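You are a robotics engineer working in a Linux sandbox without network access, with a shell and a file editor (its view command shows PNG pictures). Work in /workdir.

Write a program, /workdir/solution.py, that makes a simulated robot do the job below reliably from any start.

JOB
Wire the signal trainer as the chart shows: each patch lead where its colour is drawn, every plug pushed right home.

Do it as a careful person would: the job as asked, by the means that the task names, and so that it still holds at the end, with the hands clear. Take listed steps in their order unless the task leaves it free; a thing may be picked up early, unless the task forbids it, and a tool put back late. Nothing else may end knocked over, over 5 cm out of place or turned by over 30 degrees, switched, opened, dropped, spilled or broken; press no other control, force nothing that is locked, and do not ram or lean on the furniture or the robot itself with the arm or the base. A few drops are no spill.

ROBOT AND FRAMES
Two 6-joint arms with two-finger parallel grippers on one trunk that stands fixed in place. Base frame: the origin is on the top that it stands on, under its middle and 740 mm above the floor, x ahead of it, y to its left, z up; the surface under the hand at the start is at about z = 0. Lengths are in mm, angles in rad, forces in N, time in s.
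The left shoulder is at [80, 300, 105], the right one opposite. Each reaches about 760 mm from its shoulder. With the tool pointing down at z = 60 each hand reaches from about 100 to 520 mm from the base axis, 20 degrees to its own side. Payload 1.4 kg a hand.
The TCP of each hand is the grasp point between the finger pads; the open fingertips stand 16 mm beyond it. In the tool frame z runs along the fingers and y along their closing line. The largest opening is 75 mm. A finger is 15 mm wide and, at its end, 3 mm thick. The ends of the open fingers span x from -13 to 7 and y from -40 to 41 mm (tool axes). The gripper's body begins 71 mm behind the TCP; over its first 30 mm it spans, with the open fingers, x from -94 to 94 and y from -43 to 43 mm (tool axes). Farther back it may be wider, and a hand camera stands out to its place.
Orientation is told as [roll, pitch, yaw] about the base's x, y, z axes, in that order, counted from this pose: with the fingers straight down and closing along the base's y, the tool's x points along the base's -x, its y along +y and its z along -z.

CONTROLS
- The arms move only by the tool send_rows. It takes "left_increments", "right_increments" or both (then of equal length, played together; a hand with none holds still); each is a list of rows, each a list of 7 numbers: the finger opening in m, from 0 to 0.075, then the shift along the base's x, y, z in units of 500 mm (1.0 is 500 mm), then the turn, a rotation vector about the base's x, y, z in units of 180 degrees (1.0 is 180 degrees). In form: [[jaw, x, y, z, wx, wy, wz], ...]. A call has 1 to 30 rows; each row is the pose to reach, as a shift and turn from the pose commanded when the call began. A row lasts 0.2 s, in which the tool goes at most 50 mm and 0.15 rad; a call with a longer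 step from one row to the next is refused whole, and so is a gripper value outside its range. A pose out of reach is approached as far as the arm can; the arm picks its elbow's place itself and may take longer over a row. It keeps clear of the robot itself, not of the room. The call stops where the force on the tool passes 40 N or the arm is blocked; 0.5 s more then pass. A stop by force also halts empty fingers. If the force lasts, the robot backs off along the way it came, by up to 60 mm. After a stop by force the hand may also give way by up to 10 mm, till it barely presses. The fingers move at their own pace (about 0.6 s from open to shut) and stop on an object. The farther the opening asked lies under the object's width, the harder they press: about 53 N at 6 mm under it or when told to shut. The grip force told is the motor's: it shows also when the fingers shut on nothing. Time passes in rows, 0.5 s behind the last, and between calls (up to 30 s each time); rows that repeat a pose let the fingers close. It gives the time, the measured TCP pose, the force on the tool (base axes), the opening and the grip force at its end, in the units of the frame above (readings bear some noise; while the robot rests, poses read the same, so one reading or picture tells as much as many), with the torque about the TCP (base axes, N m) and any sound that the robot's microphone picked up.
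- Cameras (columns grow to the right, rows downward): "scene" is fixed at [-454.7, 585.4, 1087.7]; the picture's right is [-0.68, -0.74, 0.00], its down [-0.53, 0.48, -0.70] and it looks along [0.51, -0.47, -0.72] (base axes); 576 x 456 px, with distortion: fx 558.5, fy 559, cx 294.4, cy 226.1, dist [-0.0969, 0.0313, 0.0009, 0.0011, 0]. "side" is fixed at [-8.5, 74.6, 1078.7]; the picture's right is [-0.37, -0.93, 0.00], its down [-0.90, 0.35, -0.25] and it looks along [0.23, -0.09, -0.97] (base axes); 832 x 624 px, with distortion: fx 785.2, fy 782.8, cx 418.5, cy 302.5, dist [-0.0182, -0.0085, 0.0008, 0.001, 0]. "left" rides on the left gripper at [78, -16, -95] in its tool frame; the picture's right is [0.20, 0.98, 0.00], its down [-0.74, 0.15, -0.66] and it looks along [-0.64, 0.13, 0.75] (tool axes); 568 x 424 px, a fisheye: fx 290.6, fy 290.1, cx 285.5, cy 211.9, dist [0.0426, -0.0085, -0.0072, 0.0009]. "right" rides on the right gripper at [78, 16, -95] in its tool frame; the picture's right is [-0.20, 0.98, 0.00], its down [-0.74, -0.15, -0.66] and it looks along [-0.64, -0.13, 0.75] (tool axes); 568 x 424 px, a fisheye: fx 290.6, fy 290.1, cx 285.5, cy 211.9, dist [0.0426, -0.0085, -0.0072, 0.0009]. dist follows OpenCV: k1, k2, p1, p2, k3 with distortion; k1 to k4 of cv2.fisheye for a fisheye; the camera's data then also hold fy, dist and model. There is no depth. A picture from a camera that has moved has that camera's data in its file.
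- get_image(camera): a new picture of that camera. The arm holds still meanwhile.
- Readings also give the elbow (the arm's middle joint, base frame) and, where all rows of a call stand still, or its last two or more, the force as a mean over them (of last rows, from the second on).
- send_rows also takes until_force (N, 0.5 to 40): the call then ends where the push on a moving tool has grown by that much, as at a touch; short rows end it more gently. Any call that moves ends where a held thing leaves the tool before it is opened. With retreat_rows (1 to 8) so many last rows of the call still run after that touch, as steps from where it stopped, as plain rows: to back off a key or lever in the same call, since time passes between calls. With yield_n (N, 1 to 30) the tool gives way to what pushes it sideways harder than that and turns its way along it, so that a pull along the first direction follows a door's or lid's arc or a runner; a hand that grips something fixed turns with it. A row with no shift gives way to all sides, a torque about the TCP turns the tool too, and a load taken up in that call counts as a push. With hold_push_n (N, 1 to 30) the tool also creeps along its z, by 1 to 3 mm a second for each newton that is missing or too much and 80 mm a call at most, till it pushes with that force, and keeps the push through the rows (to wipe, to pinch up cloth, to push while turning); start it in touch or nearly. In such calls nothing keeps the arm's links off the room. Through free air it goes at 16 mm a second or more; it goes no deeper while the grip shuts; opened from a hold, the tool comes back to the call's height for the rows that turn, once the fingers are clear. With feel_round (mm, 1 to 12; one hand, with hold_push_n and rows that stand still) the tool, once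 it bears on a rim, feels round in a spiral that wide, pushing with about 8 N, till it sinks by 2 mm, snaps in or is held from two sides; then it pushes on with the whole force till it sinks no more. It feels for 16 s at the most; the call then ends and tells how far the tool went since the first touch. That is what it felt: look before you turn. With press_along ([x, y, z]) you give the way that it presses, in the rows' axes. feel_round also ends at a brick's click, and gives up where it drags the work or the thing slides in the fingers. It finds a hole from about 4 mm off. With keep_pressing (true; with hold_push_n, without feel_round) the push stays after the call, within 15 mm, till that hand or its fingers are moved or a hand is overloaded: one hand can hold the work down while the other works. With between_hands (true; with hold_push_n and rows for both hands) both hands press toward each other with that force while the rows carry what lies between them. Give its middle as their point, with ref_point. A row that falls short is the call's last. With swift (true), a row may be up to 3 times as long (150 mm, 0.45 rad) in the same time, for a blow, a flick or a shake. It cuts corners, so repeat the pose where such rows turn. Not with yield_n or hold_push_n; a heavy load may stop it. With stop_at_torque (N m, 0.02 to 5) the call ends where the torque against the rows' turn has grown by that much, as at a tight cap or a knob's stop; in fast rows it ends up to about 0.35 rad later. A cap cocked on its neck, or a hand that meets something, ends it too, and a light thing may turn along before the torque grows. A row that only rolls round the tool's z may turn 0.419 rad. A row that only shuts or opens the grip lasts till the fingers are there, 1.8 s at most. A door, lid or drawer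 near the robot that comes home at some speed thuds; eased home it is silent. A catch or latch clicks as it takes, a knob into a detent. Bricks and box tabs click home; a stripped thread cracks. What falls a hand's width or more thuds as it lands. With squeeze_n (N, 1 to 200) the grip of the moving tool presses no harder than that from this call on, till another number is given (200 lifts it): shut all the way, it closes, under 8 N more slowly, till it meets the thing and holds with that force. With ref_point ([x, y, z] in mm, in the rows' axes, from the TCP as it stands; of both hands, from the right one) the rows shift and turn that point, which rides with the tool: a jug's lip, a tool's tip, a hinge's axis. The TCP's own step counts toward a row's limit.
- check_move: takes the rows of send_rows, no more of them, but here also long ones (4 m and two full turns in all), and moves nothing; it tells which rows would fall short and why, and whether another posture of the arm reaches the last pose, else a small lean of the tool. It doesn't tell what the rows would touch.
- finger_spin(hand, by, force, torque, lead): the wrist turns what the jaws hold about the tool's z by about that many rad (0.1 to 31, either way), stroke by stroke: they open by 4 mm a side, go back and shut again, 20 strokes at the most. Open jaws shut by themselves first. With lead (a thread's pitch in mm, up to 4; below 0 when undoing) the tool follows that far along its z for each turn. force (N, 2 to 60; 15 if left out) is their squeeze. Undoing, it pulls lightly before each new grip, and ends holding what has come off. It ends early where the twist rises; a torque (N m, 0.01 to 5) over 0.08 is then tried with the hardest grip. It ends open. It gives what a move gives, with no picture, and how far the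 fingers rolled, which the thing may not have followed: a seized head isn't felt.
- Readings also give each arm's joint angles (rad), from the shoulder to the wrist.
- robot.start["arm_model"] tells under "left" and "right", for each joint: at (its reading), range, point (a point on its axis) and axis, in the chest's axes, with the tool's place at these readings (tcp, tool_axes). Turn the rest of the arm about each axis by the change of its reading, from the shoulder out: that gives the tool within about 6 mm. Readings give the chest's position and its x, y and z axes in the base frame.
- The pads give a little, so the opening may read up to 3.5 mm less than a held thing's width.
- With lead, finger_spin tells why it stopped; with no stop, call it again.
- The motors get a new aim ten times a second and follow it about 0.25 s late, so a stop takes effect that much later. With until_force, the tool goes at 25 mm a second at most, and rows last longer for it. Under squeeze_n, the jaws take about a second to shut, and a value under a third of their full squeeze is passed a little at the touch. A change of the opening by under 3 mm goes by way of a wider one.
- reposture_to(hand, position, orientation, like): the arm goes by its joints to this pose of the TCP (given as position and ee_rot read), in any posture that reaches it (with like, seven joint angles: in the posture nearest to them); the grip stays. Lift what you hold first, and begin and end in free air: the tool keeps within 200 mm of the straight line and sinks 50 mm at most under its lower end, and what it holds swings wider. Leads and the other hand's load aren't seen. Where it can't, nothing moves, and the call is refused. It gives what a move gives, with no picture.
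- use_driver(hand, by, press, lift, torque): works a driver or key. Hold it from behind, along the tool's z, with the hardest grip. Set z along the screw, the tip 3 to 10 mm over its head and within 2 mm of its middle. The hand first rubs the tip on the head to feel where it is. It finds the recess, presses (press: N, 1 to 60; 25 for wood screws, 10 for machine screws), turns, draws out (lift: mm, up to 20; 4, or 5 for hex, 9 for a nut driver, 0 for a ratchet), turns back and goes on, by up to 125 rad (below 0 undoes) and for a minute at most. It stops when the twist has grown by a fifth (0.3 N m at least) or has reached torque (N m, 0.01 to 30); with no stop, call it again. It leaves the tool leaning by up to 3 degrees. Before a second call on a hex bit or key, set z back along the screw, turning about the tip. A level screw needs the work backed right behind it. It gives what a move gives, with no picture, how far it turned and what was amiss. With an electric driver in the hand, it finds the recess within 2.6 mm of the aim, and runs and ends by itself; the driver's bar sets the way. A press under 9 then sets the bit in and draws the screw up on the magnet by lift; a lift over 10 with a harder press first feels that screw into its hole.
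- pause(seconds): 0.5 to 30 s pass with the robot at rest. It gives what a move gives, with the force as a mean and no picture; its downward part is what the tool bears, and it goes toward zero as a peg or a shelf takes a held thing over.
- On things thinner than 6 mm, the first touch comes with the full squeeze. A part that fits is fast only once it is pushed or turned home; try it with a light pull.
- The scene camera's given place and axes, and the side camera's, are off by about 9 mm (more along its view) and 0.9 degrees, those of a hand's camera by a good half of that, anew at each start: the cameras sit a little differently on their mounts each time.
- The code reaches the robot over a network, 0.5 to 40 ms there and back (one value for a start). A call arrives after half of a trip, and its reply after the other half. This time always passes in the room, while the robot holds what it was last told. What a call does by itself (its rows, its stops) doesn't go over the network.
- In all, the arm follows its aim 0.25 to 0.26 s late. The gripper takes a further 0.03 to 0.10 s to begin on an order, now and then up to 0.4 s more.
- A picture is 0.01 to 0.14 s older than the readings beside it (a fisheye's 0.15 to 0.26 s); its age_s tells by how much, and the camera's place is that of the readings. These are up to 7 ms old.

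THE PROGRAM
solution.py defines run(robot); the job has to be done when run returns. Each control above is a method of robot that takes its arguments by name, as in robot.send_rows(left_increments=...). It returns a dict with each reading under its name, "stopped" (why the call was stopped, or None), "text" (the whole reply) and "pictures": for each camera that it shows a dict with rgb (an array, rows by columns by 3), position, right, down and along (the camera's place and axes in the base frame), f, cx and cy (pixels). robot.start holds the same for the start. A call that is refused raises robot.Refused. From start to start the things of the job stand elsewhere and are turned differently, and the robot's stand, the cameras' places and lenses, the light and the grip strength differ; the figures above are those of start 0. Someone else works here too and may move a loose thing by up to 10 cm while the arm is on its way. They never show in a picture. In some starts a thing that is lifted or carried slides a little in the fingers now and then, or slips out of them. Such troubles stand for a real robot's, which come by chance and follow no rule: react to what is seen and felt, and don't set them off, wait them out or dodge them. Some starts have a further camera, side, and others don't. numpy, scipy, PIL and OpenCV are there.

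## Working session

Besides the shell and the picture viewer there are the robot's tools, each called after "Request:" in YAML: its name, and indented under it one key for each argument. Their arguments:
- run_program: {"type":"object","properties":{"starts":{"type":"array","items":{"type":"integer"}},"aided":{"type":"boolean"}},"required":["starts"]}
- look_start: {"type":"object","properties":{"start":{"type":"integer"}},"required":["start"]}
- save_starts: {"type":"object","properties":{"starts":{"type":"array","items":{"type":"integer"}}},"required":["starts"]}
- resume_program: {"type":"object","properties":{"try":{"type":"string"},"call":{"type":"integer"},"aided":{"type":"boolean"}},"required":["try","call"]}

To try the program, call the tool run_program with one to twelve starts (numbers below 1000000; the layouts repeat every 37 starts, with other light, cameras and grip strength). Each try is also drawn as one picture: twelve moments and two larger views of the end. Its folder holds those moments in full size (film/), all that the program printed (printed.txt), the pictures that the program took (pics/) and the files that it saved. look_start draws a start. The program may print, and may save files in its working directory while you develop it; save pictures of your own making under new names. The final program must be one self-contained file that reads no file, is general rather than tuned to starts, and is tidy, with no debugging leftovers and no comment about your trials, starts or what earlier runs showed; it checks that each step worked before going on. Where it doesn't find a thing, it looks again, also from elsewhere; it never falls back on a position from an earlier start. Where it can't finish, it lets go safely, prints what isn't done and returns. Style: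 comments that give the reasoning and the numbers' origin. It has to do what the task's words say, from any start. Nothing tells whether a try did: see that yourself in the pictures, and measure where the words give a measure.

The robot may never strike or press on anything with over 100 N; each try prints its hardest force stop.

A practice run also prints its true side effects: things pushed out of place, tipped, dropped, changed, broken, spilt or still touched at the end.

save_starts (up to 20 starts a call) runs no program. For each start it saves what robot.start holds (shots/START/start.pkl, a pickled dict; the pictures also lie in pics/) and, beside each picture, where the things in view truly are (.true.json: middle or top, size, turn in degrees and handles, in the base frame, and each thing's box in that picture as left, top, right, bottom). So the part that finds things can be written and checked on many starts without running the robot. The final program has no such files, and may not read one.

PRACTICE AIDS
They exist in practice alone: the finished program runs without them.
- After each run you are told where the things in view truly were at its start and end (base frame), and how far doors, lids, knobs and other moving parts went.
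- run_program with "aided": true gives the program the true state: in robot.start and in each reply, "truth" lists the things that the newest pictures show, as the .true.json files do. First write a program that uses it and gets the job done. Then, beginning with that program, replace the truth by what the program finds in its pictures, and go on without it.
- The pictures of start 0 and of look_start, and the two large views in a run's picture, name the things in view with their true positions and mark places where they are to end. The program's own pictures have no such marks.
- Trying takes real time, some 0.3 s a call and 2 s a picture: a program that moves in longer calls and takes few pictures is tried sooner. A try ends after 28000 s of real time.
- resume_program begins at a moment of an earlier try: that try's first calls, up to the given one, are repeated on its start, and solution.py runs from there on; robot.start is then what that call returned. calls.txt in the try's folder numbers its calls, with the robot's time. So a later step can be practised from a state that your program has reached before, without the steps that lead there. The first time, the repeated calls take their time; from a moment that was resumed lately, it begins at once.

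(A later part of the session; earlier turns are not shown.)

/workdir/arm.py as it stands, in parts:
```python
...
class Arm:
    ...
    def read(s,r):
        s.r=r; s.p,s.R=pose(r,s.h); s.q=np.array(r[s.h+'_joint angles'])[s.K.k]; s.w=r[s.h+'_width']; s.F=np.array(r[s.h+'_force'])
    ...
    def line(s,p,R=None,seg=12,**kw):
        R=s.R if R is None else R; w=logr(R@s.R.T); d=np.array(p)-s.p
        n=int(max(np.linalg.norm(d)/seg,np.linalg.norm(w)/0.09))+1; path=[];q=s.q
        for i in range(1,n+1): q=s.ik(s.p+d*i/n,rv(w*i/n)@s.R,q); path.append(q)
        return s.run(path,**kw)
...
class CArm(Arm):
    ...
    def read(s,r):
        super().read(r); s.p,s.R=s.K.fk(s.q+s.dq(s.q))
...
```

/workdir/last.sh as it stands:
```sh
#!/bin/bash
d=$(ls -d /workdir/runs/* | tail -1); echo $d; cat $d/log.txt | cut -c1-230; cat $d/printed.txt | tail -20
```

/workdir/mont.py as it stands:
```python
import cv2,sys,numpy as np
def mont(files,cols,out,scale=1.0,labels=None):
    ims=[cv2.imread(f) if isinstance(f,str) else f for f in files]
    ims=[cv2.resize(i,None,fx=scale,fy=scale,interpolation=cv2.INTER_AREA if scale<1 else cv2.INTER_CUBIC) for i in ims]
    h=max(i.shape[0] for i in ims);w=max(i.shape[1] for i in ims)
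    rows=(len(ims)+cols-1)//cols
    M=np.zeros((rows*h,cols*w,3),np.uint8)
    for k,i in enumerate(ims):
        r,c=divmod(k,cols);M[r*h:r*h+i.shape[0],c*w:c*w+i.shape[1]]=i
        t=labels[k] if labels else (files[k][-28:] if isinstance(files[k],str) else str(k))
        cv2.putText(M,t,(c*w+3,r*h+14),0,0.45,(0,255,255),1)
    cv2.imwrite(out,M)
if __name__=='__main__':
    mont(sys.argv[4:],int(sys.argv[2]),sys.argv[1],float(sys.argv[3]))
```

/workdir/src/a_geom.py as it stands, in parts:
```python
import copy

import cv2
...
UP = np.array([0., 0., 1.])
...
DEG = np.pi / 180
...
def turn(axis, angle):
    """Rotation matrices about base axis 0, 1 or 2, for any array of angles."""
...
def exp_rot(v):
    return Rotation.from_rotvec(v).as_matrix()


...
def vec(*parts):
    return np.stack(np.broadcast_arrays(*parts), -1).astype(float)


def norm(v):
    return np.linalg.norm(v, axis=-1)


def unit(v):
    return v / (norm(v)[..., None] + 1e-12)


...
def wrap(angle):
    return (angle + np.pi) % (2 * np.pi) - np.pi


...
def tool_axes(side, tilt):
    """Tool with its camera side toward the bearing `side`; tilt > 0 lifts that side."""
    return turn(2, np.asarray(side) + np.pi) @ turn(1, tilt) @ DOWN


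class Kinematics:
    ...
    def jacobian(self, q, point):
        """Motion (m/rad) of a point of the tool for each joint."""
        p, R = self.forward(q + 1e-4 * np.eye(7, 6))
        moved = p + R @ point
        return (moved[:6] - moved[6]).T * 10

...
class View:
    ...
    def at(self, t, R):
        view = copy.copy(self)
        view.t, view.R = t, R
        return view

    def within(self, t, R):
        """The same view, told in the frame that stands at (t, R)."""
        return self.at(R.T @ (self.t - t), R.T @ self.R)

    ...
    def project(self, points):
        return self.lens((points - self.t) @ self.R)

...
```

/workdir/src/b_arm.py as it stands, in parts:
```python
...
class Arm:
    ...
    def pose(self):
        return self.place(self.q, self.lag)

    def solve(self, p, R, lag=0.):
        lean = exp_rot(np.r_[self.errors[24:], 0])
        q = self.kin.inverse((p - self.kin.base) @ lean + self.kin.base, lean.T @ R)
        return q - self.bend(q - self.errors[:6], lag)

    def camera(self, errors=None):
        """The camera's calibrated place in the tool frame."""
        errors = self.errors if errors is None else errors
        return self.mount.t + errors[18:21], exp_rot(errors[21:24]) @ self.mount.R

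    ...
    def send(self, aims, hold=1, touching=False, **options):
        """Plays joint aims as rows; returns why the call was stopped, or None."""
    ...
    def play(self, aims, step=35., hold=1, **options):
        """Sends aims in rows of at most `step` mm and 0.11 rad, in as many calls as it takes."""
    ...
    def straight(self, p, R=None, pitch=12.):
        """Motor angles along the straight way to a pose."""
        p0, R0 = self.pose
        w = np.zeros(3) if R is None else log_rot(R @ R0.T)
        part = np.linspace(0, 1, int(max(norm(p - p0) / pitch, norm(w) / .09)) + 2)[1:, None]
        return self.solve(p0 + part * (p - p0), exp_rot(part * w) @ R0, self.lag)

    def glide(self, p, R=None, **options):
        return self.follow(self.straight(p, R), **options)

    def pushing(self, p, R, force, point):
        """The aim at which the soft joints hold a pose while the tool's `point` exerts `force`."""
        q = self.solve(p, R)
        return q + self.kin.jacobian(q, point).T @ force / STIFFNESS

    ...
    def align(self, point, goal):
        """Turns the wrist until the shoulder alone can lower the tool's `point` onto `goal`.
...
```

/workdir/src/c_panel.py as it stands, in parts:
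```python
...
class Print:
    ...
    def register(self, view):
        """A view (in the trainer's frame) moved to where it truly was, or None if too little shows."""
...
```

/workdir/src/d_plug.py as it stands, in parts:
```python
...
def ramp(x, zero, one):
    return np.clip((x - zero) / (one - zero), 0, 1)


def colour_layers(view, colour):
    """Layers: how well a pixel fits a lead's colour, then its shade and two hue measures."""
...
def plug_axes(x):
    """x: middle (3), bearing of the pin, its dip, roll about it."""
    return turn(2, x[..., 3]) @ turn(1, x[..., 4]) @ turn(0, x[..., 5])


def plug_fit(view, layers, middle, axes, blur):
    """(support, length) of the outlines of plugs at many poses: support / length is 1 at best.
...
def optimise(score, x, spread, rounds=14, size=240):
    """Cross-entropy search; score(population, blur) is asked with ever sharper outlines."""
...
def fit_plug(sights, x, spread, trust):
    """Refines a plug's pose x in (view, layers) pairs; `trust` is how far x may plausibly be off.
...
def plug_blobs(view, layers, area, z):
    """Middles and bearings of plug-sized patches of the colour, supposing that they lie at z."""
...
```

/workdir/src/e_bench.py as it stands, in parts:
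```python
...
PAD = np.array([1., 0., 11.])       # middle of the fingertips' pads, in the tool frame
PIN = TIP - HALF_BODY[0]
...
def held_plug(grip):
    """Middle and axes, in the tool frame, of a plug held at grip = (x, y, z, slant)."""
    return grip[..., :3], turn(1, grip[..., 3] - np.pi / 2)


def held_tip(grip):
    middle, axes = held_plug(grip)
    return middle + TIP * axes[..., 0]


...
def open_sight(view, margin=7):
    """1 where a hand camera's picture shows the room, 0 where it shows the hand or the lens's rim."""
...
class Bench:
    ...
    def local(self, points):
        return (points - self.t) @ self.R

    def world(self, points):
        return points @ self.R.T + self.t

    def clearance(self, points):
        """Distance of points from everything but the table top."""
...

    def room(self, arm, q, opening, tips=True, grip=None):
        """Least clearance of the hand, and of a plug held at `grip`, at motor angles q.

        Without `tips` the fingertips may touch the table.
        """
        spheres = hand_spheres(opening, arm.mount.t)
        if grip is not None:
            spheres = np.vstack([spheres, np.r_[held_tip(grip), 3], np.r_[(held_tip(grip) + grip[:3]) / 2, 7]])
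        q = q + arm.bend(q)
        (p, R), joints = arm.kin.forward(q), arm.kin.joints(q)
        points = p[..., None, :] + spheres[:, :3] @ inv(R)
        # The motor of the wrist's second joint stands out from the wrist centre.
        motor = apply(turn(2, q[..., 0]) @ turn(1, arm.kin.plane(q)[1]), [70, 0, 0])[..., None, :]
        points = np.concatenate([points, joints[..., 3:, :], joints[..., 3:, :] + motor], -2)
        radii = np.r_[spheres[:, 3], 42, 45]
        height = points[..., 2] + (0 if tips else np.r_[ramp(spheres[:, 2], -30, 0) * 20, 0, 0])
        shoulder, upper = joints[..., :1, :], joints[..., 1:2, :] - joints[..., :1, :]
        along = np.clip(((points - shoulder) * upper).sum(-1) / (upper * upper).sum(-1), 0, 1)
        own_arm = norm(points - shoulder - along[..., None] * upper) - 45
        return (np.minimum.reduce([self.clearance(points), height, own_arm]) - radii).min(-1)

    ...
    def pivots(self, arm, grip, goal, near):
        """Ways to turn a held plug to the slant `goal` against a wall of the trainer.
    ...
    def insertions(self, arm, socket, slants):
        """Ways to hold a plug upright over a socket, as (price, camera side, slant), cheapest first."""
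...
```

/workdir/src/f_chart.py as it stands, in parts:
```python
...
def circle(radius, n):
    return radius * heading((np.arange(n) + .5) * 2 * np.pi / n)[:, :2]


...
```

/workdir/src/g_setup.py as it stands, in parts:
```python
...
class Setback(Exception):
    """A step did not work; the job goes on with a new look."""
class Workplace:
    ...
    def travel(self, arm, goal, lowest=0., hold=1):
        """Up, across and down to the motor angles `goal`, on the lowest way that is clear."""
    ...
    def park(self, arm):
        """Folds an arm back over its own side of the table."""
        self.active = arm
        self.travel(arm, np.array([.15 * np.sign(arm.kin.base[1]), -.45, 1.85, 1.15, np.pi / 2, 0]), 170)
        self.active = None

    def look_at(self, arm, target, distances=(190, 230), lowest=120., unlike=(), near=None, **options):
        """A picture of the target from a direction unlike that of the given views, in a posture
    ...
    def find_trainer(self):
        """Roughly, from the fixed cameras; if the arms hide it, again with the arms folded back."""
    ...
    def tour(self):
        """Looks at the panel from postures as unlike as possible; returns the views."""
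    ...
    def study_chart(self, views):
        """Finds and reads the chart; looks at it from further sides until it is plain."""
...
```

```bash
cd /workdir && cat > src/h_job.py <<'E'


# ---------------------------------------------------------------- the job

OPEN = 28.          # finger opening around a plug: 8 mm to spare a side, clear of the next plug
Plan = collections.namedtuple('Plan', 'cost arm plug p R grip socket slant')


class Job(Workplace):

    def __init__(self, robot):
        super().__init__(robot)
        self.seen = {}                  # colour: poses in which its loose plugs were last seen
        self.failures = collections.Counter()

    # ------------------------------------------------------------ finding a plug

    def plugs_in(self, view, colour):
        """Poses of the plugs of a colour that lie on the table in this view, the plainest first."""
        layers, found = colour_layers(view, colour), []
        layers[..., 0] *= view.sight
        x, y = np.round(view.t[:2])
        for middle, angle in plug_blobs(view, layers, (x - 300, x + 300, y - 300, y + 300), 6.):
            if self.bench.clearance(middle) < 0 or self.bench.hides(view.t, middle):
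                continue
            fits = [fit_plug([(view, layers)], np.r_[middle, angle + flip, 0, 0], [3, 3, 1, .2, .01, .01],
                             np.array([9, 9, 2, 1, .02, .02])) for flip in (0, np.pi)]
            found.append(max(fits, key=lambda fit: fit[1][0]))
        DBG.plugs(self, view, colour, found)  #DBG
        # Plugs fit by 0.5 to 0.9; cables, print and shadows stay under 0.43.
        return [pose for pose, quality in sorted(found, key=lambda fit: -fit[1][0]) if quality[0] > .46]

    def search(self, colour):
        """Looks over the table all round the trainer, first where the lead was last known to be."""
        bench = self.bench
        spots = bench.world(vec(np.array([60, -90, -230, -230, -230, -90, 60]),
                                np.array([250, 260, 200, 0, -200, -260, -250]), 0))
        hint = self.hints.get(colour, self.active.pose[0] if self.active else bench.t)
        for spot in sorted(spots, key=lambda spot: norm(spot - hint)):
            for arm in sorted(self.workers, key=lambda arm: norm(spot - arm.kin.base)):
                view = self.look_at(arm, spot, (220, 260, 300), 130, tilts=(-25, -10, 5, 15))
                if view:
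                    self.seen[colour] = self.plugs_in(view, colour)
                    if self.seen[colour]:
                        return
                    break
        raise Setback('no loose %s plug was found' % colour)

    def plan(self, colour, plugs):
        """The cheapest way to take one of the plugs, turn it and bring it over a socket."""
        bench, plans = self.bench, []
        free = [i for i in self.wiring[colour] if i not in bench.seated]
        # The nearer socket comes first, so that the lead's other end is not dragged along.
        socket = min(free, key=lambda i: norm(bench.world(SOCKETS[i]) - plugs[0][:3]))
        for arm in self.workers:
            for insertion, _, slant in bench.insertions(arm, socket, np.arange(10, 31, 5) * DEG)[:1]:
                for plug in plugs:
                    grasps = bench.grasps(arm, plug, OPEN)
                    for way in (1, -1):
                        for grasp, p, R, grip in [g for g in grasps if g[3][3] * way > 0][:1]:
                            for pivot in bench.pivots(arm, grip, slant, plug[:3])[:1]:
                                plans.append(Plan(insertion + grasp + pivot[0] + .4 * (arm is not self.active),
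                                                  arm, plug, p, R, grip, socket, slant))
        if not plans:
            raise Setback('the %s plug lies where the hands cannot take it' % colour)
        return min(plans, key=lambda plan: plan.cost)

    def approach(self, colour):
        """Finds a loose plug and looks at it from close by; returns the plan for it."""
        for _ in range(5):
            if not self.seen.get(colour):
                self.search(colour)
            plan = self.plan(colour, self.seen[colour])
            arm, self.hints[colour] = plan.arm, plan.plug[:3]
            arm.jaw = OPEN
            view = self.look_at(arm, plan.plug[:3], (150, 170, 200), 45, near=arm.solve(plan.p, plan.R))
            self.seen[colour] = self.plugs_in(view, colour) if view else []
            if self.seen[colour]:
                better = self.plan(colour, self.seen[colour])
                if better.arm is arm and norm(better.plug[:3] - plan.plug[:3]) < 55:
                    self.seen[colour] = [plug for plug in self.seen[colour] if plug is not better.plug]
                    return better
        raise Setback('the %s plug does not stay where it was seen' % colour)

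    # ------------------------------------------------------------ taking and turning it

    def take(self, arm, p, R, grip):
        """Grips a lying plug so lightly that it can still be turned between the pads."""
        self.travel(arm, arm.solve(p + 28 * UP, R))
        arm.glide(p + 7 * UP, R, step=8)
        arm.glide(p - 8 * UP, R, step=5)
        DBG.say('down', arm.pose[0] - p, arm.force)  #DBG
        arm.jaw, ease = 16., np.array([0, -.5, 0, 0, 0, 0]) * PLAY
        arm.send([arm.q + ease], touching=True, squeeze_n=200)
        eased = 0
        for _ in range(8):
            arm.grip(0., squeeze_n=4)
            DBG.say('gripped', arm.pose[0] - p, arm.width, arm.squeeze)  #DBG
            if arm.squeeze > 9:         # a grip can be made harder but not lighter: begin again
                arm.grip(16., squeeze_n=200)
            elif arm.width > 12.5 and eased < 3:        # the fingertips still rub on the table
                arm.send([arm.q + arm.lag + ease], touching=True)
                eased += 1
            else:
                break
        arm.glide(p + 30 * UP, R, hold=2)
        arm.held = grip
        if not (11 < arm.width < 12.6 and arm.squeeze < 10):    # the body is 12 mm wide
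            raise Setback('the plug was not gripped squarely')

    def pivot(self, arm, goal):
        """Pushes the pin against a wall of the trainer while the hand swings over it."""
        for _, push, p, R, grips in self.bench.pivots(arm, arm.held, goal, arm.pose[0])[:1]:
            before = p[0] - 12 * push
            self.travel(arm, arm.solve(before, R[0]), 75)
            if abs(arm.pose[0][2] - before[2]) > 2.5:
                arm.glide(before, R[0], step=5)
            # Turning takes about 0.65 times the squeeze; the swing starts with less and adds the rest.
            force, q, tips = .5 + .45 * arm.squeeze, arm.solve(p, R), held_tip(grips)
            lag, leads = arm.lag, []
            for change in np.diff(q, axis=0, prepend=[arm.q]):
                lag = np.where(abs(change) > .003, PLAY * np.sign(change), lag)
                leads.append(lag)
            aims = [arm.pushing(*pose, force * share * push, tip)
                    for *pose, tip, share in zip(p, R, tips, ramp(np.arange(len(p)), 0, 2))]
            arm.play(np.array(aims) + leads, step=5, touching=True)
            for _ in range(7):
                short = p[-1] + R[-1] @ PAD - arm.pose[0] - arm.pose[1] @ PAD
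                DBG.say('pivot', force, 'short', short @ push, short[2], arm.width, arm.squeeze)  #DBG
                if short @ push < 2.5:
                    break
                force += min(1.2, .22 * short @ push)       # the wrist gives 4 mm a newton
                arm.play([arm.pushing(p[-1], R[-1], force * push, tips[-1]) + lag], step=3, touching=True)
            arm.play([arm.q, *arm.straight(arm.pose[0] - 18 * push + 12 * UP)], hold=2)
            arm.held = grips[-1]
            return
        raise Setback('no wall is in reach to turn the plug against')

    def inspect(self, arm, colour, doubt, distance_doubt):
        """Looks at the held plug and corrects its grip, which may be `doubt` off.

        One picture tells little about the tip's distance from the camera, so this has its own
        doubt. Returns the view.
        """
        if not 9.5 < arm.width < 12.6:
            raise Setback('the plug slipped from the fingers')
        view, grip = self.look(arm), arm.held
        lens, layers = view.at(*arm.camera()), colour_layers(view, colour)

        def score(x, blur):
            support, length = plug_fit(lens, layers, *held_plug(x), blur)
            farther = norm(held_tip(x) - lens.t) - norm(held_tip(grip) - lens.t)
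            return support - .2 * length - 2 * (((x - grip) / doubt) ** 2).sum(-1) - 2 * (farther / distance_doubt) ** 2
        arm.held = optimise(score, grip, 1.3 * doubt, size=400)
        DBG.held(self, arm, view, colour, grip, lens, layers)  #DBG
        return view

    # ------------------------------------------------------------ plugging it in

    def sight_socket(self, view, socket):
        """Where the socket's mouth lies in the arm's own coordinates, and which way is truly up."""
        placed = self.print.register(view.within(self.bench.t, self.bench.R))
        if placed is None:
            raise Setback('the panel does not show')
        mouth = view.t + view.R @ placed.R.T @ (SOCKETS[socket] - placed.t)
        DBG.sight(self, view, placed, socket, mouth)  #DBG
        return mouth, view.R @ placed.R.T @ UP

    def press(self, arm, mouth, forces):
        """Pushes the plug straight down where it stands; returns how deep its tip has got."""
        (p, R), tip = arm.pose, held_tip(arm.held)
        depth = (mouth - p - R @ tip)[2]
        goal = p - UP * np.clip(PIN - depth, 0, 12)
        arm.play([arm.pushing(goal, R, -force * UP, tip) for force in forces], step=6, hold=2, touching=True)
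        p, R = arm.pose
        DBG.say('press', forces[-1], p + R @ tip - mouth, arm.force, arm.sounds)  #DBG
        return (mouth - p - R @ tip)[2]

    def peck(self, arm, aim, R):
        """Lowers the tip onto a point; returns how far below it the tip has come to rest."""
        tip = held_tip(arm.held)
        arm.glide(aim + 9 * UP - R @ tip, R, step=5)
        change = arm.align(tip, aim)
        start = arm.q + arm.lag - PLAY * [0, 0, 0, 1, 1, 0]
        end = start.copy()
        end[1] = arm.q[1] + change[1] + PLAY[1] + .016 / abs(arm.kin.jacobian(arm.q, tip)[2, 1])
        arm.send(np.linspace(start, end, 9), touching=True)
        p, R = arm.pose
        DBG.say('peck', norm(change[3:5]) * 190, p + R @ tip - aim, arm.force)  #DBG
        return (aim - p - R @ tip)[2]

    def insert(self, arm, colour, socket):
        """Finds the socket with the pin's tip; returns the socket's mouth once the pin is in it."""
        bench, distance_doubt = self.bench, 2.
        for _, side, _ in bench.insertions(arm, socket, arm.held[3:])[:1]:
            R = tool_axes(side, -arm.held[3])
            self.travel(arm, arm.solve(bench.world(SOCKETS[socket]) + 20 * UP - R @ held_tip(arm.held), R), 150, hold=2)
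            for shift in [(0, 0)] * 3 + [(2.5, 0), (-2.5, 0), (0, 2.5), (0, -2.5), (5, 0), (-5, 0)]:
                view = self.inspect(arm, colour, np.array([2, .6, 2, 4 * DEG]), distance_doubt)
                mouth, up = self.sight_socket(view, socket)
                R = exp_rot(np.cross(UP, up)) @ tool_axes(side, -arm.held[3])
                depth = self.peck(arm, mouth + turn(2, side) @ vec(*shift, 0), R)
                if depth > 6.5 or depth > 1.5 and self.press(arm, mouth, (4, 8)) > depth + 3:
                    return mouth
                # The tip stood on the panel, and that tells how far from the camera it is.
                ray = unit(held_tip(arm.held) - arm.camera()[0])
                arm.held = arm.held + np.r_[ray * np.clip((depth - .5) / (R @ ray)[2], -6, 6), 0]
                distance_doubt = .2
                arm.play([arm.q], touching=True, hold=0)
                arm.glide(mouth + 20 * UP - R @ held_tip(arm.held), R, hold=2)
        raise Setback('the pin did not find socket %s' % LABELS[socket])

    def push_home(self, arm, mouth):
        """Pushes until the plug snaps home; if it jams, grips it anew, as the socket has it."""
        for force in (22, 30, 34):
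            self.press(arm, mouth, np.linspace(8, force, 4))
            arm.play([arm.q], touching=True)
            if 'snap' in arm.sounds:
                return
            arm.grip(17.)
            arm.grip(0.)
        raise Setback('the plug did not go home')

    def let_go(self, arm):
        arm.held = None
        arm.grip(24., squeeze_n=200)
        arm.glide(arm.pose[0] + 45 * UP, step=12)

    def connect(self, colour):
        """Puts one loose plug of a lead into one of its sockets."""
        plan = self.approach(colour)
        arm = plan.arm
        DBG.say('== PLAN', colour, plan.socket, arm.hand, 'cost', plan.cost, 'slant', plan.grip[3] / DEG, 'at', self.bench.local(plan.plug[:3]))  #DBG
        self.take(arm, plan.p, plan.R, plan.grip)
        for _ in range(3):
            self.pivot(arm, plan.slant)
            self.inspect(arm, colour, np.array([3, 1, 3, 7 * DEG]), 2.)
            if 3 * DEG < arm.held[3] < 36 * DEG:
                break
        arm.grip(0., squeeze_n=200)
        arm.sounds = ''
        self.push_home(arm, self.insert(arm, colour, plan.socket))
        DBG.home(self, arm, colour, plan.socket)  #DBG
        self.bench.seated[plan.socket] = colour
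        self.let_go(arm)

    def recover(self, colour):
        """After a setback: lays down what the hand holds and draws back."""
        arm = self.active
        if arm is None:
            return
        arm.play([arm.q], touching=True, hold=0)
        if arm.held is not None and 9 < arm.width < 20:
            p, R = arm.pose
            spot = self.hints[colour] + 8 * UP - R @ held_tip(arm.held)
            self.travel(arm, arm.solve(vec(spot[0], spot[1], max(spot[2], 15)), R))
        self.let_go(arm)

    def wire(self, views):
        self.hints = {}
        for colour in self.wiring:
            for view in views:
                self.seen[colour] = self.plugs_in(view, colour)
                if self.seen[colour]:
                    break
        self.connect_all()

    def connect_all(self):
        for colour in self.wiring:
            while any(i not in self.bench.seated for i in self.wiring[colour]) and self.failures[colour] < 3:
                DBG.check(self, colour)  #DBG
                try:
                    self.connect(colour)
                except Setback as setback:
                    DBG.say('SETBACK', setback)  #DBG
                    self.failures[colour] += 1
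                    self.recover(colour)
        self.park(self.active)


def run(robot):
    robot = DBG.begin(robot)  #DBG
    job = Job(robot)
    job.find_trainer()
    views = job.tour()
    job.study_chart(views)
    job.wire(views)
E
python3 - <<'E'
s=open('/workdir/src/a_geom.py').read()
s=s.replace("import copy\n","import collections\nimport copy\n",1)
open('/workdir/src/a_geom.py','w').write(s)
s=open('/workdir/src/e_bench.py').read()
s=s.replace('''    def room(self''','''    def hides(self, eye, point):
        """Whether the trainer or the chart stands between the eye and a point."""
        return self.clearance(point + np.arange(10, 150, 10)[:, None] * unit(eye - point)).min() < -3

    def room(self''')
open('/workdir/src/e_bench.py','w').write(s)
E
cat > dev.py <<'E'
import glob,pickle,os,json,time
for _f in sorted(glob.glob('/workdir/src/*.py')): exec(compile(open(_f).read(),_f,'exec'))
np.set_printoptions(precision=1,suppress=True,linewidth=170)
from mont import mont
class Fake:
    def __init__(s,start): s.start=start
def draw_box(im,view,m,A,k=1,o=(0,0),col=(255,0,255)):
    P=lambda p:tuple(np.round(((view.project(m+A@np.array(p,float))-o+.5)*k-.5)*16).astype(int).tolist())
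    for a in(-1,1):
        for b in(-1,1):
            for p,q in(((-13,6*a,6*b),(13,6*a,6*b)),((13*a,-6,6*b),(13*a,6,6*b)),((13*a,6*b,-6),(13*a,6*b,6))): cv2.line(im,P(p),P(q),col,1,cv2.LINE_AA,4)
    cv2.circle(im,P((TIP,0,0)),24,col,-1,cv2.LINE_AA,4)
def crop(view,uv,k=3,r=45):
    o=np.round(uv).astype(int)-r; im=cv2.warpAffine(view.rgb,np.array([[1.,0,-o[0]],[0,1,-o[1]]]),(2*r,2*r)); return cv2.resize(im,None,fx=k,fy=k,interpolation=cv2.INTER_CUBIC),o
def crop_box(view,m,A,k=3,r=45):
    im,o=crop(view,view.project(m+A[:,0]*6),k,r); draw_box(im,view,m,A,k,o); return im[...,::-1]
class Counted:
    """counts calls so that checkpoints can be resumed"""
    def __init__(s,robot,n=0): s._r=robot; s.n=n; s.start=robot.start; s.Refused=robot.Refused; s.truth=None; s.t=0
    def __getattr__(s,k):
        f=getattr(s._r,k)
        def g(**kw):
            s.n+=1; r=f(**kw)
            if 'truth' in r and r['truth']: s.truth=r['truth']
            s.t=r.get('time',s.t)
            if r.get('stopped'): DBG.say('   STOP',r['stopped'][:80])
            for key in r:
                if 'sound' in key or 'heard' in key or 'reach' in key: DBG.say('   ',key,str(r[key])[:90])
            return r
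        return g
def slim(v):
    w=copy.copy(v); w.picture=None; w.hand=v.arm.hand; w.white=v.arm.white; w.cam=v.arm.camera(); w.arm=None; w.sight=None; w.rgb=cv2.imencode('.png',v.rgb)[1]; return w
def unslim(w):
    v=copy.copy(w); v.rgb=cv2.imdecode(w.rgb,1)
    class A: white=w.white; camera=staticmethod(lambda:w.cam)
    v.arm=A; v.sight=open_sight(v); return v
class DBG:
    robot=None; gauge={}; t0=time.time()
    @staticmethod
    def begin(robot): DBG.robot=Counted(robot); return DBG.robot
    @staticmethod
    def say(*a):
        if DBG.robot: print(f'[{DBG.robot.n}]',*[round(float(x),2) if isinstance(x,(float,np.floating)) else x for x in a],file=open('log.txt','a'),flush=True)
    @staticmethod
    def record(*a):
        if DBG.robot: pickle.dump((DBG.robot.n,)+a,open('data.pkl','ab'))
    @staticmethod
    def look(W,v):
        v.call=DBG.robot.n; v.truth=DBG.robot.truth; DBG.record('view',slim(v),W.bench.t,W.bench.yaw,W.bench.chart,dict(W.bench.seated))
    @staticmethod
    def check(W,tag):
        r=W.robot; W.robot=None
        for a in W.arms: a.robot=None
        import gzip
        pickle.dump((W,r.n),gzip.open(f'ck_{r.n}.pkl','wb',1)); DBG.say('CHECKPOINT',tag,'t',r.t,'wall',time.time()-DBG.t0); W.robot=r
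        for a in W.arms: a.robot=r
    @staticmethod
    def load(robot,f):
        import gzip
        W,n=pickle.load(gzip.open(f,'rb')); DBG.robot=W.robot=Counted(robot,n)
        for a in W.arms: a.robot=W.robot
        return W
    @staticmethod
    def plug(colour,near):
        T=[t for t in DBG.robot.truth or [] if t['name']==colour+' banana plug']
        if T: t=min(T,key=lambda t:norm(near-t['centre'])); return np.array(t['centre']),t['tilt'],t['yaw']
    @staticmethod
    def plugs(W,view,colour,found):
        if not DBG.robot or view.t is None: return
        fresh=getattr(view,'call',-1)==DBG.robot.n
        if fresh: DBG.say('plugs',colour,*['q%.2f %s %.0f'%(q[0],W.bench.local(x[:3]).round(),wrap(x[3]-W.bench.yaw)/DEG) for x,q in found])
        for i,(x,q) in enumerate(found):
            if fresh and q[0]>.4: cv2.imwrite(f'close_{DBG.robot.n:03d}_{i}.png',crop_box(view,x[:3],plug_axes(x),2,55))
            t=DBG.plug(colour,x[:3]) if fresh and q[0]>.6 else None
            if t and norm(t[0]-x[:3])<30: DBG.gauge[view.arm.hand]=(x[:3]+4.5*plug_axes(x)[:,0]-t[0])*[1,1,0]
    @staticmethod
    def held(W,arm,view,colour,before,lens,layers):
        g=arm.held; s,l=plug_fit(lens,layers,*held_plug(g[None]),1.5); T=true_grip(arm,colour,g[3])
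        F=lambda g:'%s %.0f'%(g[:3],g[3]/DEG)
        DBG.say('held',F(before),'->',F(g),'q',s[0]/l[0],'w',arm.width,*(['truth',F(T)] if T is not None else []))
        DBG.record('held',colour,before,g,T)
        cv2.imwrite(f'held_{DBG.robot.n:03d}.png',crop_box(lens,*held_plug(g),2,55))
    @staticmethod
    def sight(W,view,loc,socket,mouth):
        arm=view.arm; t,M=arm.camera(); R=loc.R@M.T; p=loc.t-R@t; tip=p+R@held_tip(arm.held)
        DBG.say('sight',socket,'tip-hole',tip-SOCKETS[socket],'mouth-kin',mouth-W.bench.world(SOCKETS[socket]))
    @staticmethod
    def home(W,arm,colour,socket):
        if not DBG.robot.truth: return
        v=W.look(arm); loc=W.print.register(v.within(W.bench.t,W.bench.R))
        if loc is None: DBG.say('home: no print'); return
        t,M=arm.camera(); R=loc.R@M.T; p=loc.t-R@t; u=-UP@R; m=(SOCKETS[socket]+13*UP-p)@R; g=np.r_[m,np.arctan2(u[0],u[2])]
        DBG.say('HOME grip',m,round(g[3]/DEG),'side',round(u[1]/DEG),'tip err',held_tip(arm.held)-m-TIP*u)
        DBG.record('home',colour,g)
        cv2.imwrite(f'home_{DBG.robot.n:03d}.png',crop_box(v.at(t,M),*held_plug(g),2,55))
def true_grip(arm,colour,near=0.):
    p,R=arm.pose; t=DBG.plug(colour,p); G=DBG.gauge.get(arm.hand)
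    if t is None or G is None or norm(t[0]+G-p)>50: return None
    s=np.arange(-120,120,.25)*DEG; u=vec(np.sin(s),0,np.cos(s))@R.T; e=abs(np.degrees(np.arccos(-u[:,2]))-t[1])+.02*abs(s-near)/DEG
    i=e.argmin(); m=(t[0]+G-4.5*u[i]-p)@R
    return np.r_[m,s[i]]
def records(run):
    f=open(run+'/data.pkl','rb'); out=[]
    while True:
        try: out.append(pickle.load(f))
        except EOFError: return out
E
cat > solution.py <<'E'
import sys
sys.path.insert(0,'/workdir')
from dev import *
E
cat > crops.sh <<'E'
#!/bin/bash
d=${3:-$(ls -d /workdir/runs/* | tail -1)}; cd $d; python3 /workdir/mont.py /workdir/v/a.png ${1:-9} ${2:-0.75} $(ls ${4:-close_*png held_*png home_*png} 2>/dev/null | sort -t_ -k2)
E
python3 -c "from dev import *"
```

```text
(no output)
```

Request:
run_program:
  starts: [0]
  aided: true

```text
start 0: the program crashed; ended at 338 s after 145 calls; force stops 0; side effects: red patch a is still touched; red patch is still touched; picture: runs/031_start0/film.png
truly, at the start (base frame, mm): red patch lead middle [176.0, 173.0, 3.0]; red banana plug middle [140.0, 76.0, 6.0], turned -105.0 degrees; red banana plug middle [179.0, 69.0, 6.0], turned -107.0 degrees; green patch lead middle [174.0, -263.0, 3.0]; green banana plug middle [128.0, -171.0, 6.0], turned -65.0 degrees; green banana plug middle [166.0, -160.0, 6.0], turned -74.0 degrees; yellow patch lead middle [316.0, 271.0, 3.0]; yellow banana plug middle [323.0, 168.0, 6.0], turned -59.0 degrees; yellow banana plug middle [362.0, 178.0, 6.0], turned -78.0 degrees; white patch lead middle [393.0, -386.0, 4.0]; white banana plug middle [339.0, -294.0, 6.0], turned -90.0 degrees; white banana plug middle [378.0, -286.0, 6.0], turned 125.0 degrees; blue patch lead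 middle [456.0, 305.0, 3.0]; blue banana plug middle [407.0, 214.0, 6.0], turned -110.0 degrees; blue banana plug middle [445.0, 202.0, 6.0], turned -102.0 degrees; black patch lead middle [447.0, -365.0, 4.0]
truly, at the end (base frame, mm): red patch lead middle [263.0, 73.0, 134.0]; red banana plug middle [248.0, 32.0, 109.0], turned 156.0 degrees; red banana plug middle [303.0, 15.0, 56.0], turned 54.0 degrees; green patch lead middle [174.0, -263.0, 3.0]; green banana plug middle [128.0, -171.0, 6.0], turned -65.0 degrees; green banana plug middle [166.0, -160.0, 6.0], turned -74.0 degrees; yellow patch lead middle [316.0, 271.0, 3.0]; yellow banana plug middle [323.0, 168.0, 6.0], turned -59.0 degrees; yellow banana plug middle [362.0, 178.0, 6.0], turned -78.0 degrees; white patch lead middle [393.0, -386.0, 4.0]; white banana plug middle [339.0, -294.0, 6.0], turned -90.0 degrees; white banana plug middle [378.0, -286.0, 6.0], turned 125.0 degrees; blue patch lead middle [456.0, 305.0, 3.0]; blue banana plug middle [407.0, 214.0, 6.0], turned -110.0 degrees; blue banana plug middle [445.0, 202.0, 6.0], turned -102.0 degrees; black patch lead middle [447.0, -365.0, 4.0]
Traceback (most recent call last):
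  File "/workdir/src/h_job.py", line 273, in connect_all
    self.connect(colour)
    ~~~~~~~~~~~~^^^^^^^^
  File "/workdir/src/h_job.py", line 242, in connect
    self.push_home(arm, self.insert(arm, colour, plan.socket))
                        ~~~~~~~~~~~^^^^^^^^^^^^^^^^^^^^^^^^^^
  File "/workdir/src/h_job.py", line 200, in insert
    mouth, up = self.sight_socket(view, socket)
                ~~~~~~~~~~~~~~~~~^^^^^^^^^^^^^^
  File "/workdir/src/h_job.py", line 164, in sight_socket
    raise Setback('the panel does not show')
dev.Setback: the panel does not show

During handling of the above exception, another exception occurred:

Traceback (most recent call last):
  File "/workdir/src/h_job.py", line 287, in run
    job.wire(views)
    ~~~~~~~~^^^^^^^
  File "/workdir/src/h_job.py", line 266, in wire
    self.connect_all()
    ~~~~~~~~~~~~~~~~^^
  File "/workdir/src/h_job.py", line 277, in connect_all
    self.recover(colour)
    ~~~~~~~~~~~~^^^^^^^^
  File "/workdir/src/h_job.py", line 256, in recover
    self.travel(arm, arm.solve(vec(spot[0], spot[1], max(spot[2], 15)), R))
    ~~~~~~~~~~~^^^^^^^^^^^^^^^^^^^^^^^^^^^^^^^^^^^^^^^^^^^^^^^^^^^^^^^^^^^^
  File "/workdir/src/g_setup.py", line 58, in travel
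    raise Setback('the %s arm was held up on its way' % arm.hand)
dev.Setback: the left arm was held up on its way
```

```bash
cd /workdir && ./last.sh | grep -v travel | grep -v tour | cut -c1-160 | head -150
```

```text
/workdir/runs/031_start0
[43] calibrated [0.5 0.4 0.6 0.8 0.6 0.7 0.8 0.9 0.6 0.4 0.7 1.1 1.  0.8 0.7 0.5 0.6 0.5 0.4 1. ] [369.4 -50.6   0. ] -0.85 [array([-27.5,  -0.5, -10.8, -55.4, 
         2. ,   5.8,  -6.4]), array([ -6.9,  -4.5,  -0.5, -13.3,  42.4,  23.2,   0. ,   0.4,   0.5,   1. ,   0.1,   0. ,   2.1,   0.9,  -0.1,   0.7,   2.4,   1.
        -0.2,   0. ,  -0.9])]
[43] chart [121.2  58.2   0. ] 0.24 0.34 None
[45] chart [121.2  58.4   0. ] 0.22 0.36 {'red': (0, 10), 'yellow': (3, 8), 'blue': (6, 9), 'green': (2, 11), 'white': (5, 12), 'black': (7, 13)}
[45] CHECKPOINT red t 126.4 wall 112.87
[47] plugs red q0.86 [-222.  124.    5.] -99 q0.84 [-181.  117.    5.] -99
[47] == PLAN red 10 left cost 1.11 slant -50.0 at [-181.3  116.8    4.7]
[50] down [-1.4  1.8  1.5] [-2.2  9.1 17.7]
[52] gripped [-1.7  0.7  2. ] 16.2 3.1
[54] gripped [-1.6  0.6  2. ] 16.2 3.1
[56] gripped [ 2.  -4.3  3.5] 11.1 16.6
[58] gripped [ 1.9 -4.3  3.3] 11.7 7.0
[61] pivot 3.33 short -5.09 -1.14 12.0 5.2
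[63] held [10.2  0.  13.9] 20 -> [ 9.6  1.  16.6] 32 q 0.88 w 11.7 truth [12.2  0.3 13.1] 27
[66] held [ 9.6  1.  16.6] 32 -> [ 9.4  0.8 16.8] 31 q 0.79 w 10.8 truth [12.8  3.2 13.5] 29
[66] sight 10 tip-hole [-1.  -2.5 19.2] mouth-kin [-0.1  0.3  0.3]
[73] peck 1.83 [ 1.3  1.7 -3.4] [-6.5  6.2  7.2]
[74] press 8 [ 1.9  2.4 -3.9] [-1.4  0.6 15.1] 
[77] held [11.1  0.2 12.3] 31 -> [11.6  0.3 12.4] 31 q 0.81 w 10.8 truth [12.   2.5 13.4] 32
[77] sight 10 tip-hole [-0.   1.3 11.2] mouth-kin [0.  1.  0.4]
[81] peck 0.22 [ 0.3  0.6 -5.9] [-2.8  4.3  2.9]
[82] press 8 [  1.9   1.7 -11.6] [ 0.  -2.8 10. ] 
[83]     heard snap
[83] press 22.0 [  0.9   4.5 -18.4] [ 0.  -1.2 20.1] snap
[85] HOME grip [12.4 -0.3 13.2] 29 side 0 tip err [-0.   0.5 -1.3]
[87] CHECKPOINT red t 221.9 wall 250.94
[89] plugs red q0.52 [-203.   59.    4.] -175
[91] plugs red q0.62 [-209.   65.    4.] -161
[91] == PLAN red 0 left cost 5.23 slant -69.79 at [-208.7   64.6    4.1]
[94] down [-2.3  2.3  1. ] [ 1.4  2.5 11.9]
[96] gripped [-0.9 -2.6  1.3] 11.7 6.2
[101] pivot 3.56 short 15.8 5.02 12.0 6.7
[102] pivot 4.76 short 12.51 5.36 12.0 6.2
[103] pivot 5.96 short 9.02 5.16 11.7 6.3
[104] pivot 7.16 short 7.05 5.02 11.7 6.0
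[105] pivot 8.36 short 4.77 4.81 11.7 5.6
[106] pivot 9.41 short 3.34 4.81 11.7 5.8
[107] pivot 10.14 short 2.12 4.87 11.7 5.5
[109] held [11.4  0.  12.7] 15 -> [-0.2  1.1  8.3] 22 q 0.87 w 11.7 truth [11.   0.1  2.1] 20
[112] held [-0.2  1.1  8.3] 22 -> [-0.5  1.3  8. ] 21 q 0.77 w 10.8 truth [ 9.5 -3.9  3.5] 19
[112] sight 0 tip-hole [-36.4  11.    6.5] mouth-kin [2.1 0.1 0.8]
[119] peck 1.03 [-0.6 -1.2 -3.5] [-19.2  -0.3   0.1]
[120] press 8 [-0.5  0.9 -3.7] [-4.7 -4.9  8.8] 
[123] held [1.6 0.6 3.9] 21 -> [2.1 0.6 4.4] 22 q 0.7 w 10.8 truth [11.6 -3.9  3. ] 20
[123] sight 0 tip-hole [-20.7   1.3   7.2] mouth-kin [ 3.7 -0.8  1. ]
[130] peck 3.22 [ 0.6 -3.6 -1.2] [-17.   -8.2   3.2]
[133] held [2.6 0.5 3.5] 22 -> [2.2 0.4 3.6] 22 q 0.71 w 10.8 truth [12.4 -4.7  2.4] 20
[133] sight 0 tip-hole [-17.8  -3.5   6.7] mouth-kin [ 5.5 -0.8  1.1]
[140] peck 1.45 [1.6 2.2 0.3] [-18.9  -1.6 -10.2]
[143] held [1.6 0.6 4.7] 22 -> [1.8 0.6 4.9] 23 q 0.63 w 10.8 truth [12.2 -5.7  1.9] 21
[143] SETBACK the panel does not show
[145]     heard pop
Traceback (most recent call last):
  File "/workdir/src/h_job.py", line 287, in run
    job.wire(views)
    ~~~~~~~~^^^^^^^
  File "/workdir/src/h_job.py", line 266, in wire
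    self.connect_all()
    ~~~~~~~~~~~~~~~~^^
  File "/workdir/src/h_job.py", line 277, in connect_all
    self.recover(colour)
    ~~~~~~~~~~~~^^^^^^^^
  File "/workdir/src/h_job.py", line 256, in recover
    raise Setback('the %s arm was held up on its way' % arm.hand)
dev.Setback: the left arm was held up on its way
```

View /workdir/runs/031_start0/film.png

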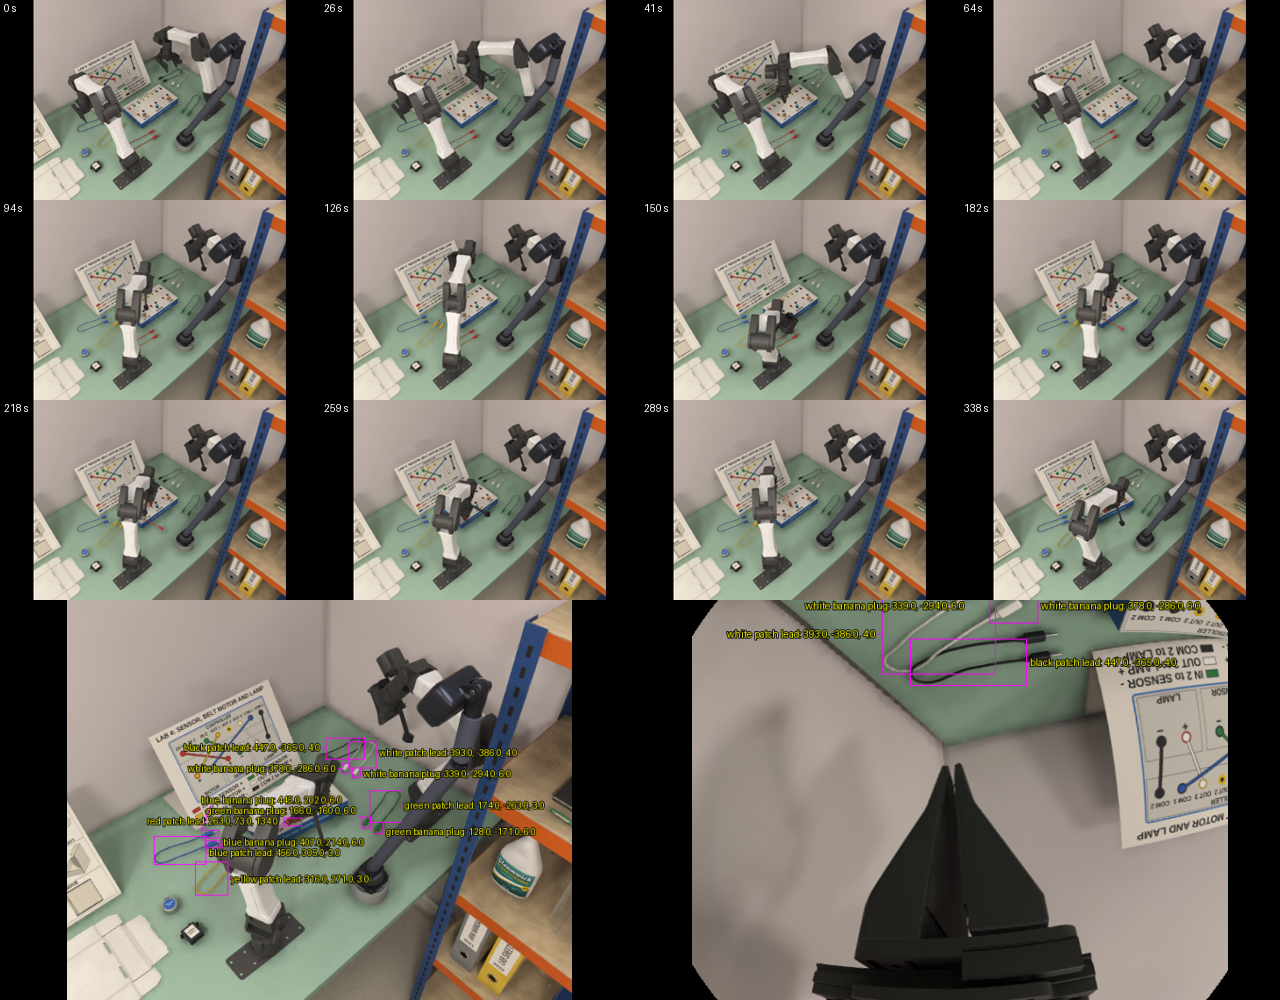

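```bash
cd /workdir; ls runs/031_start0/pics | tail -12; d=runs/031_start0/pics; python3 mont.py v/a.png 3 0.85 $(ls $d/*left.png | tail -9)
```

```text
114_left.json
114_left.png
134_left.json
134_left.png
137_left.json
137_left.png
150_left.json
150_left.png
161_left.json
161_left.png
172_left.json
172_left.png
```

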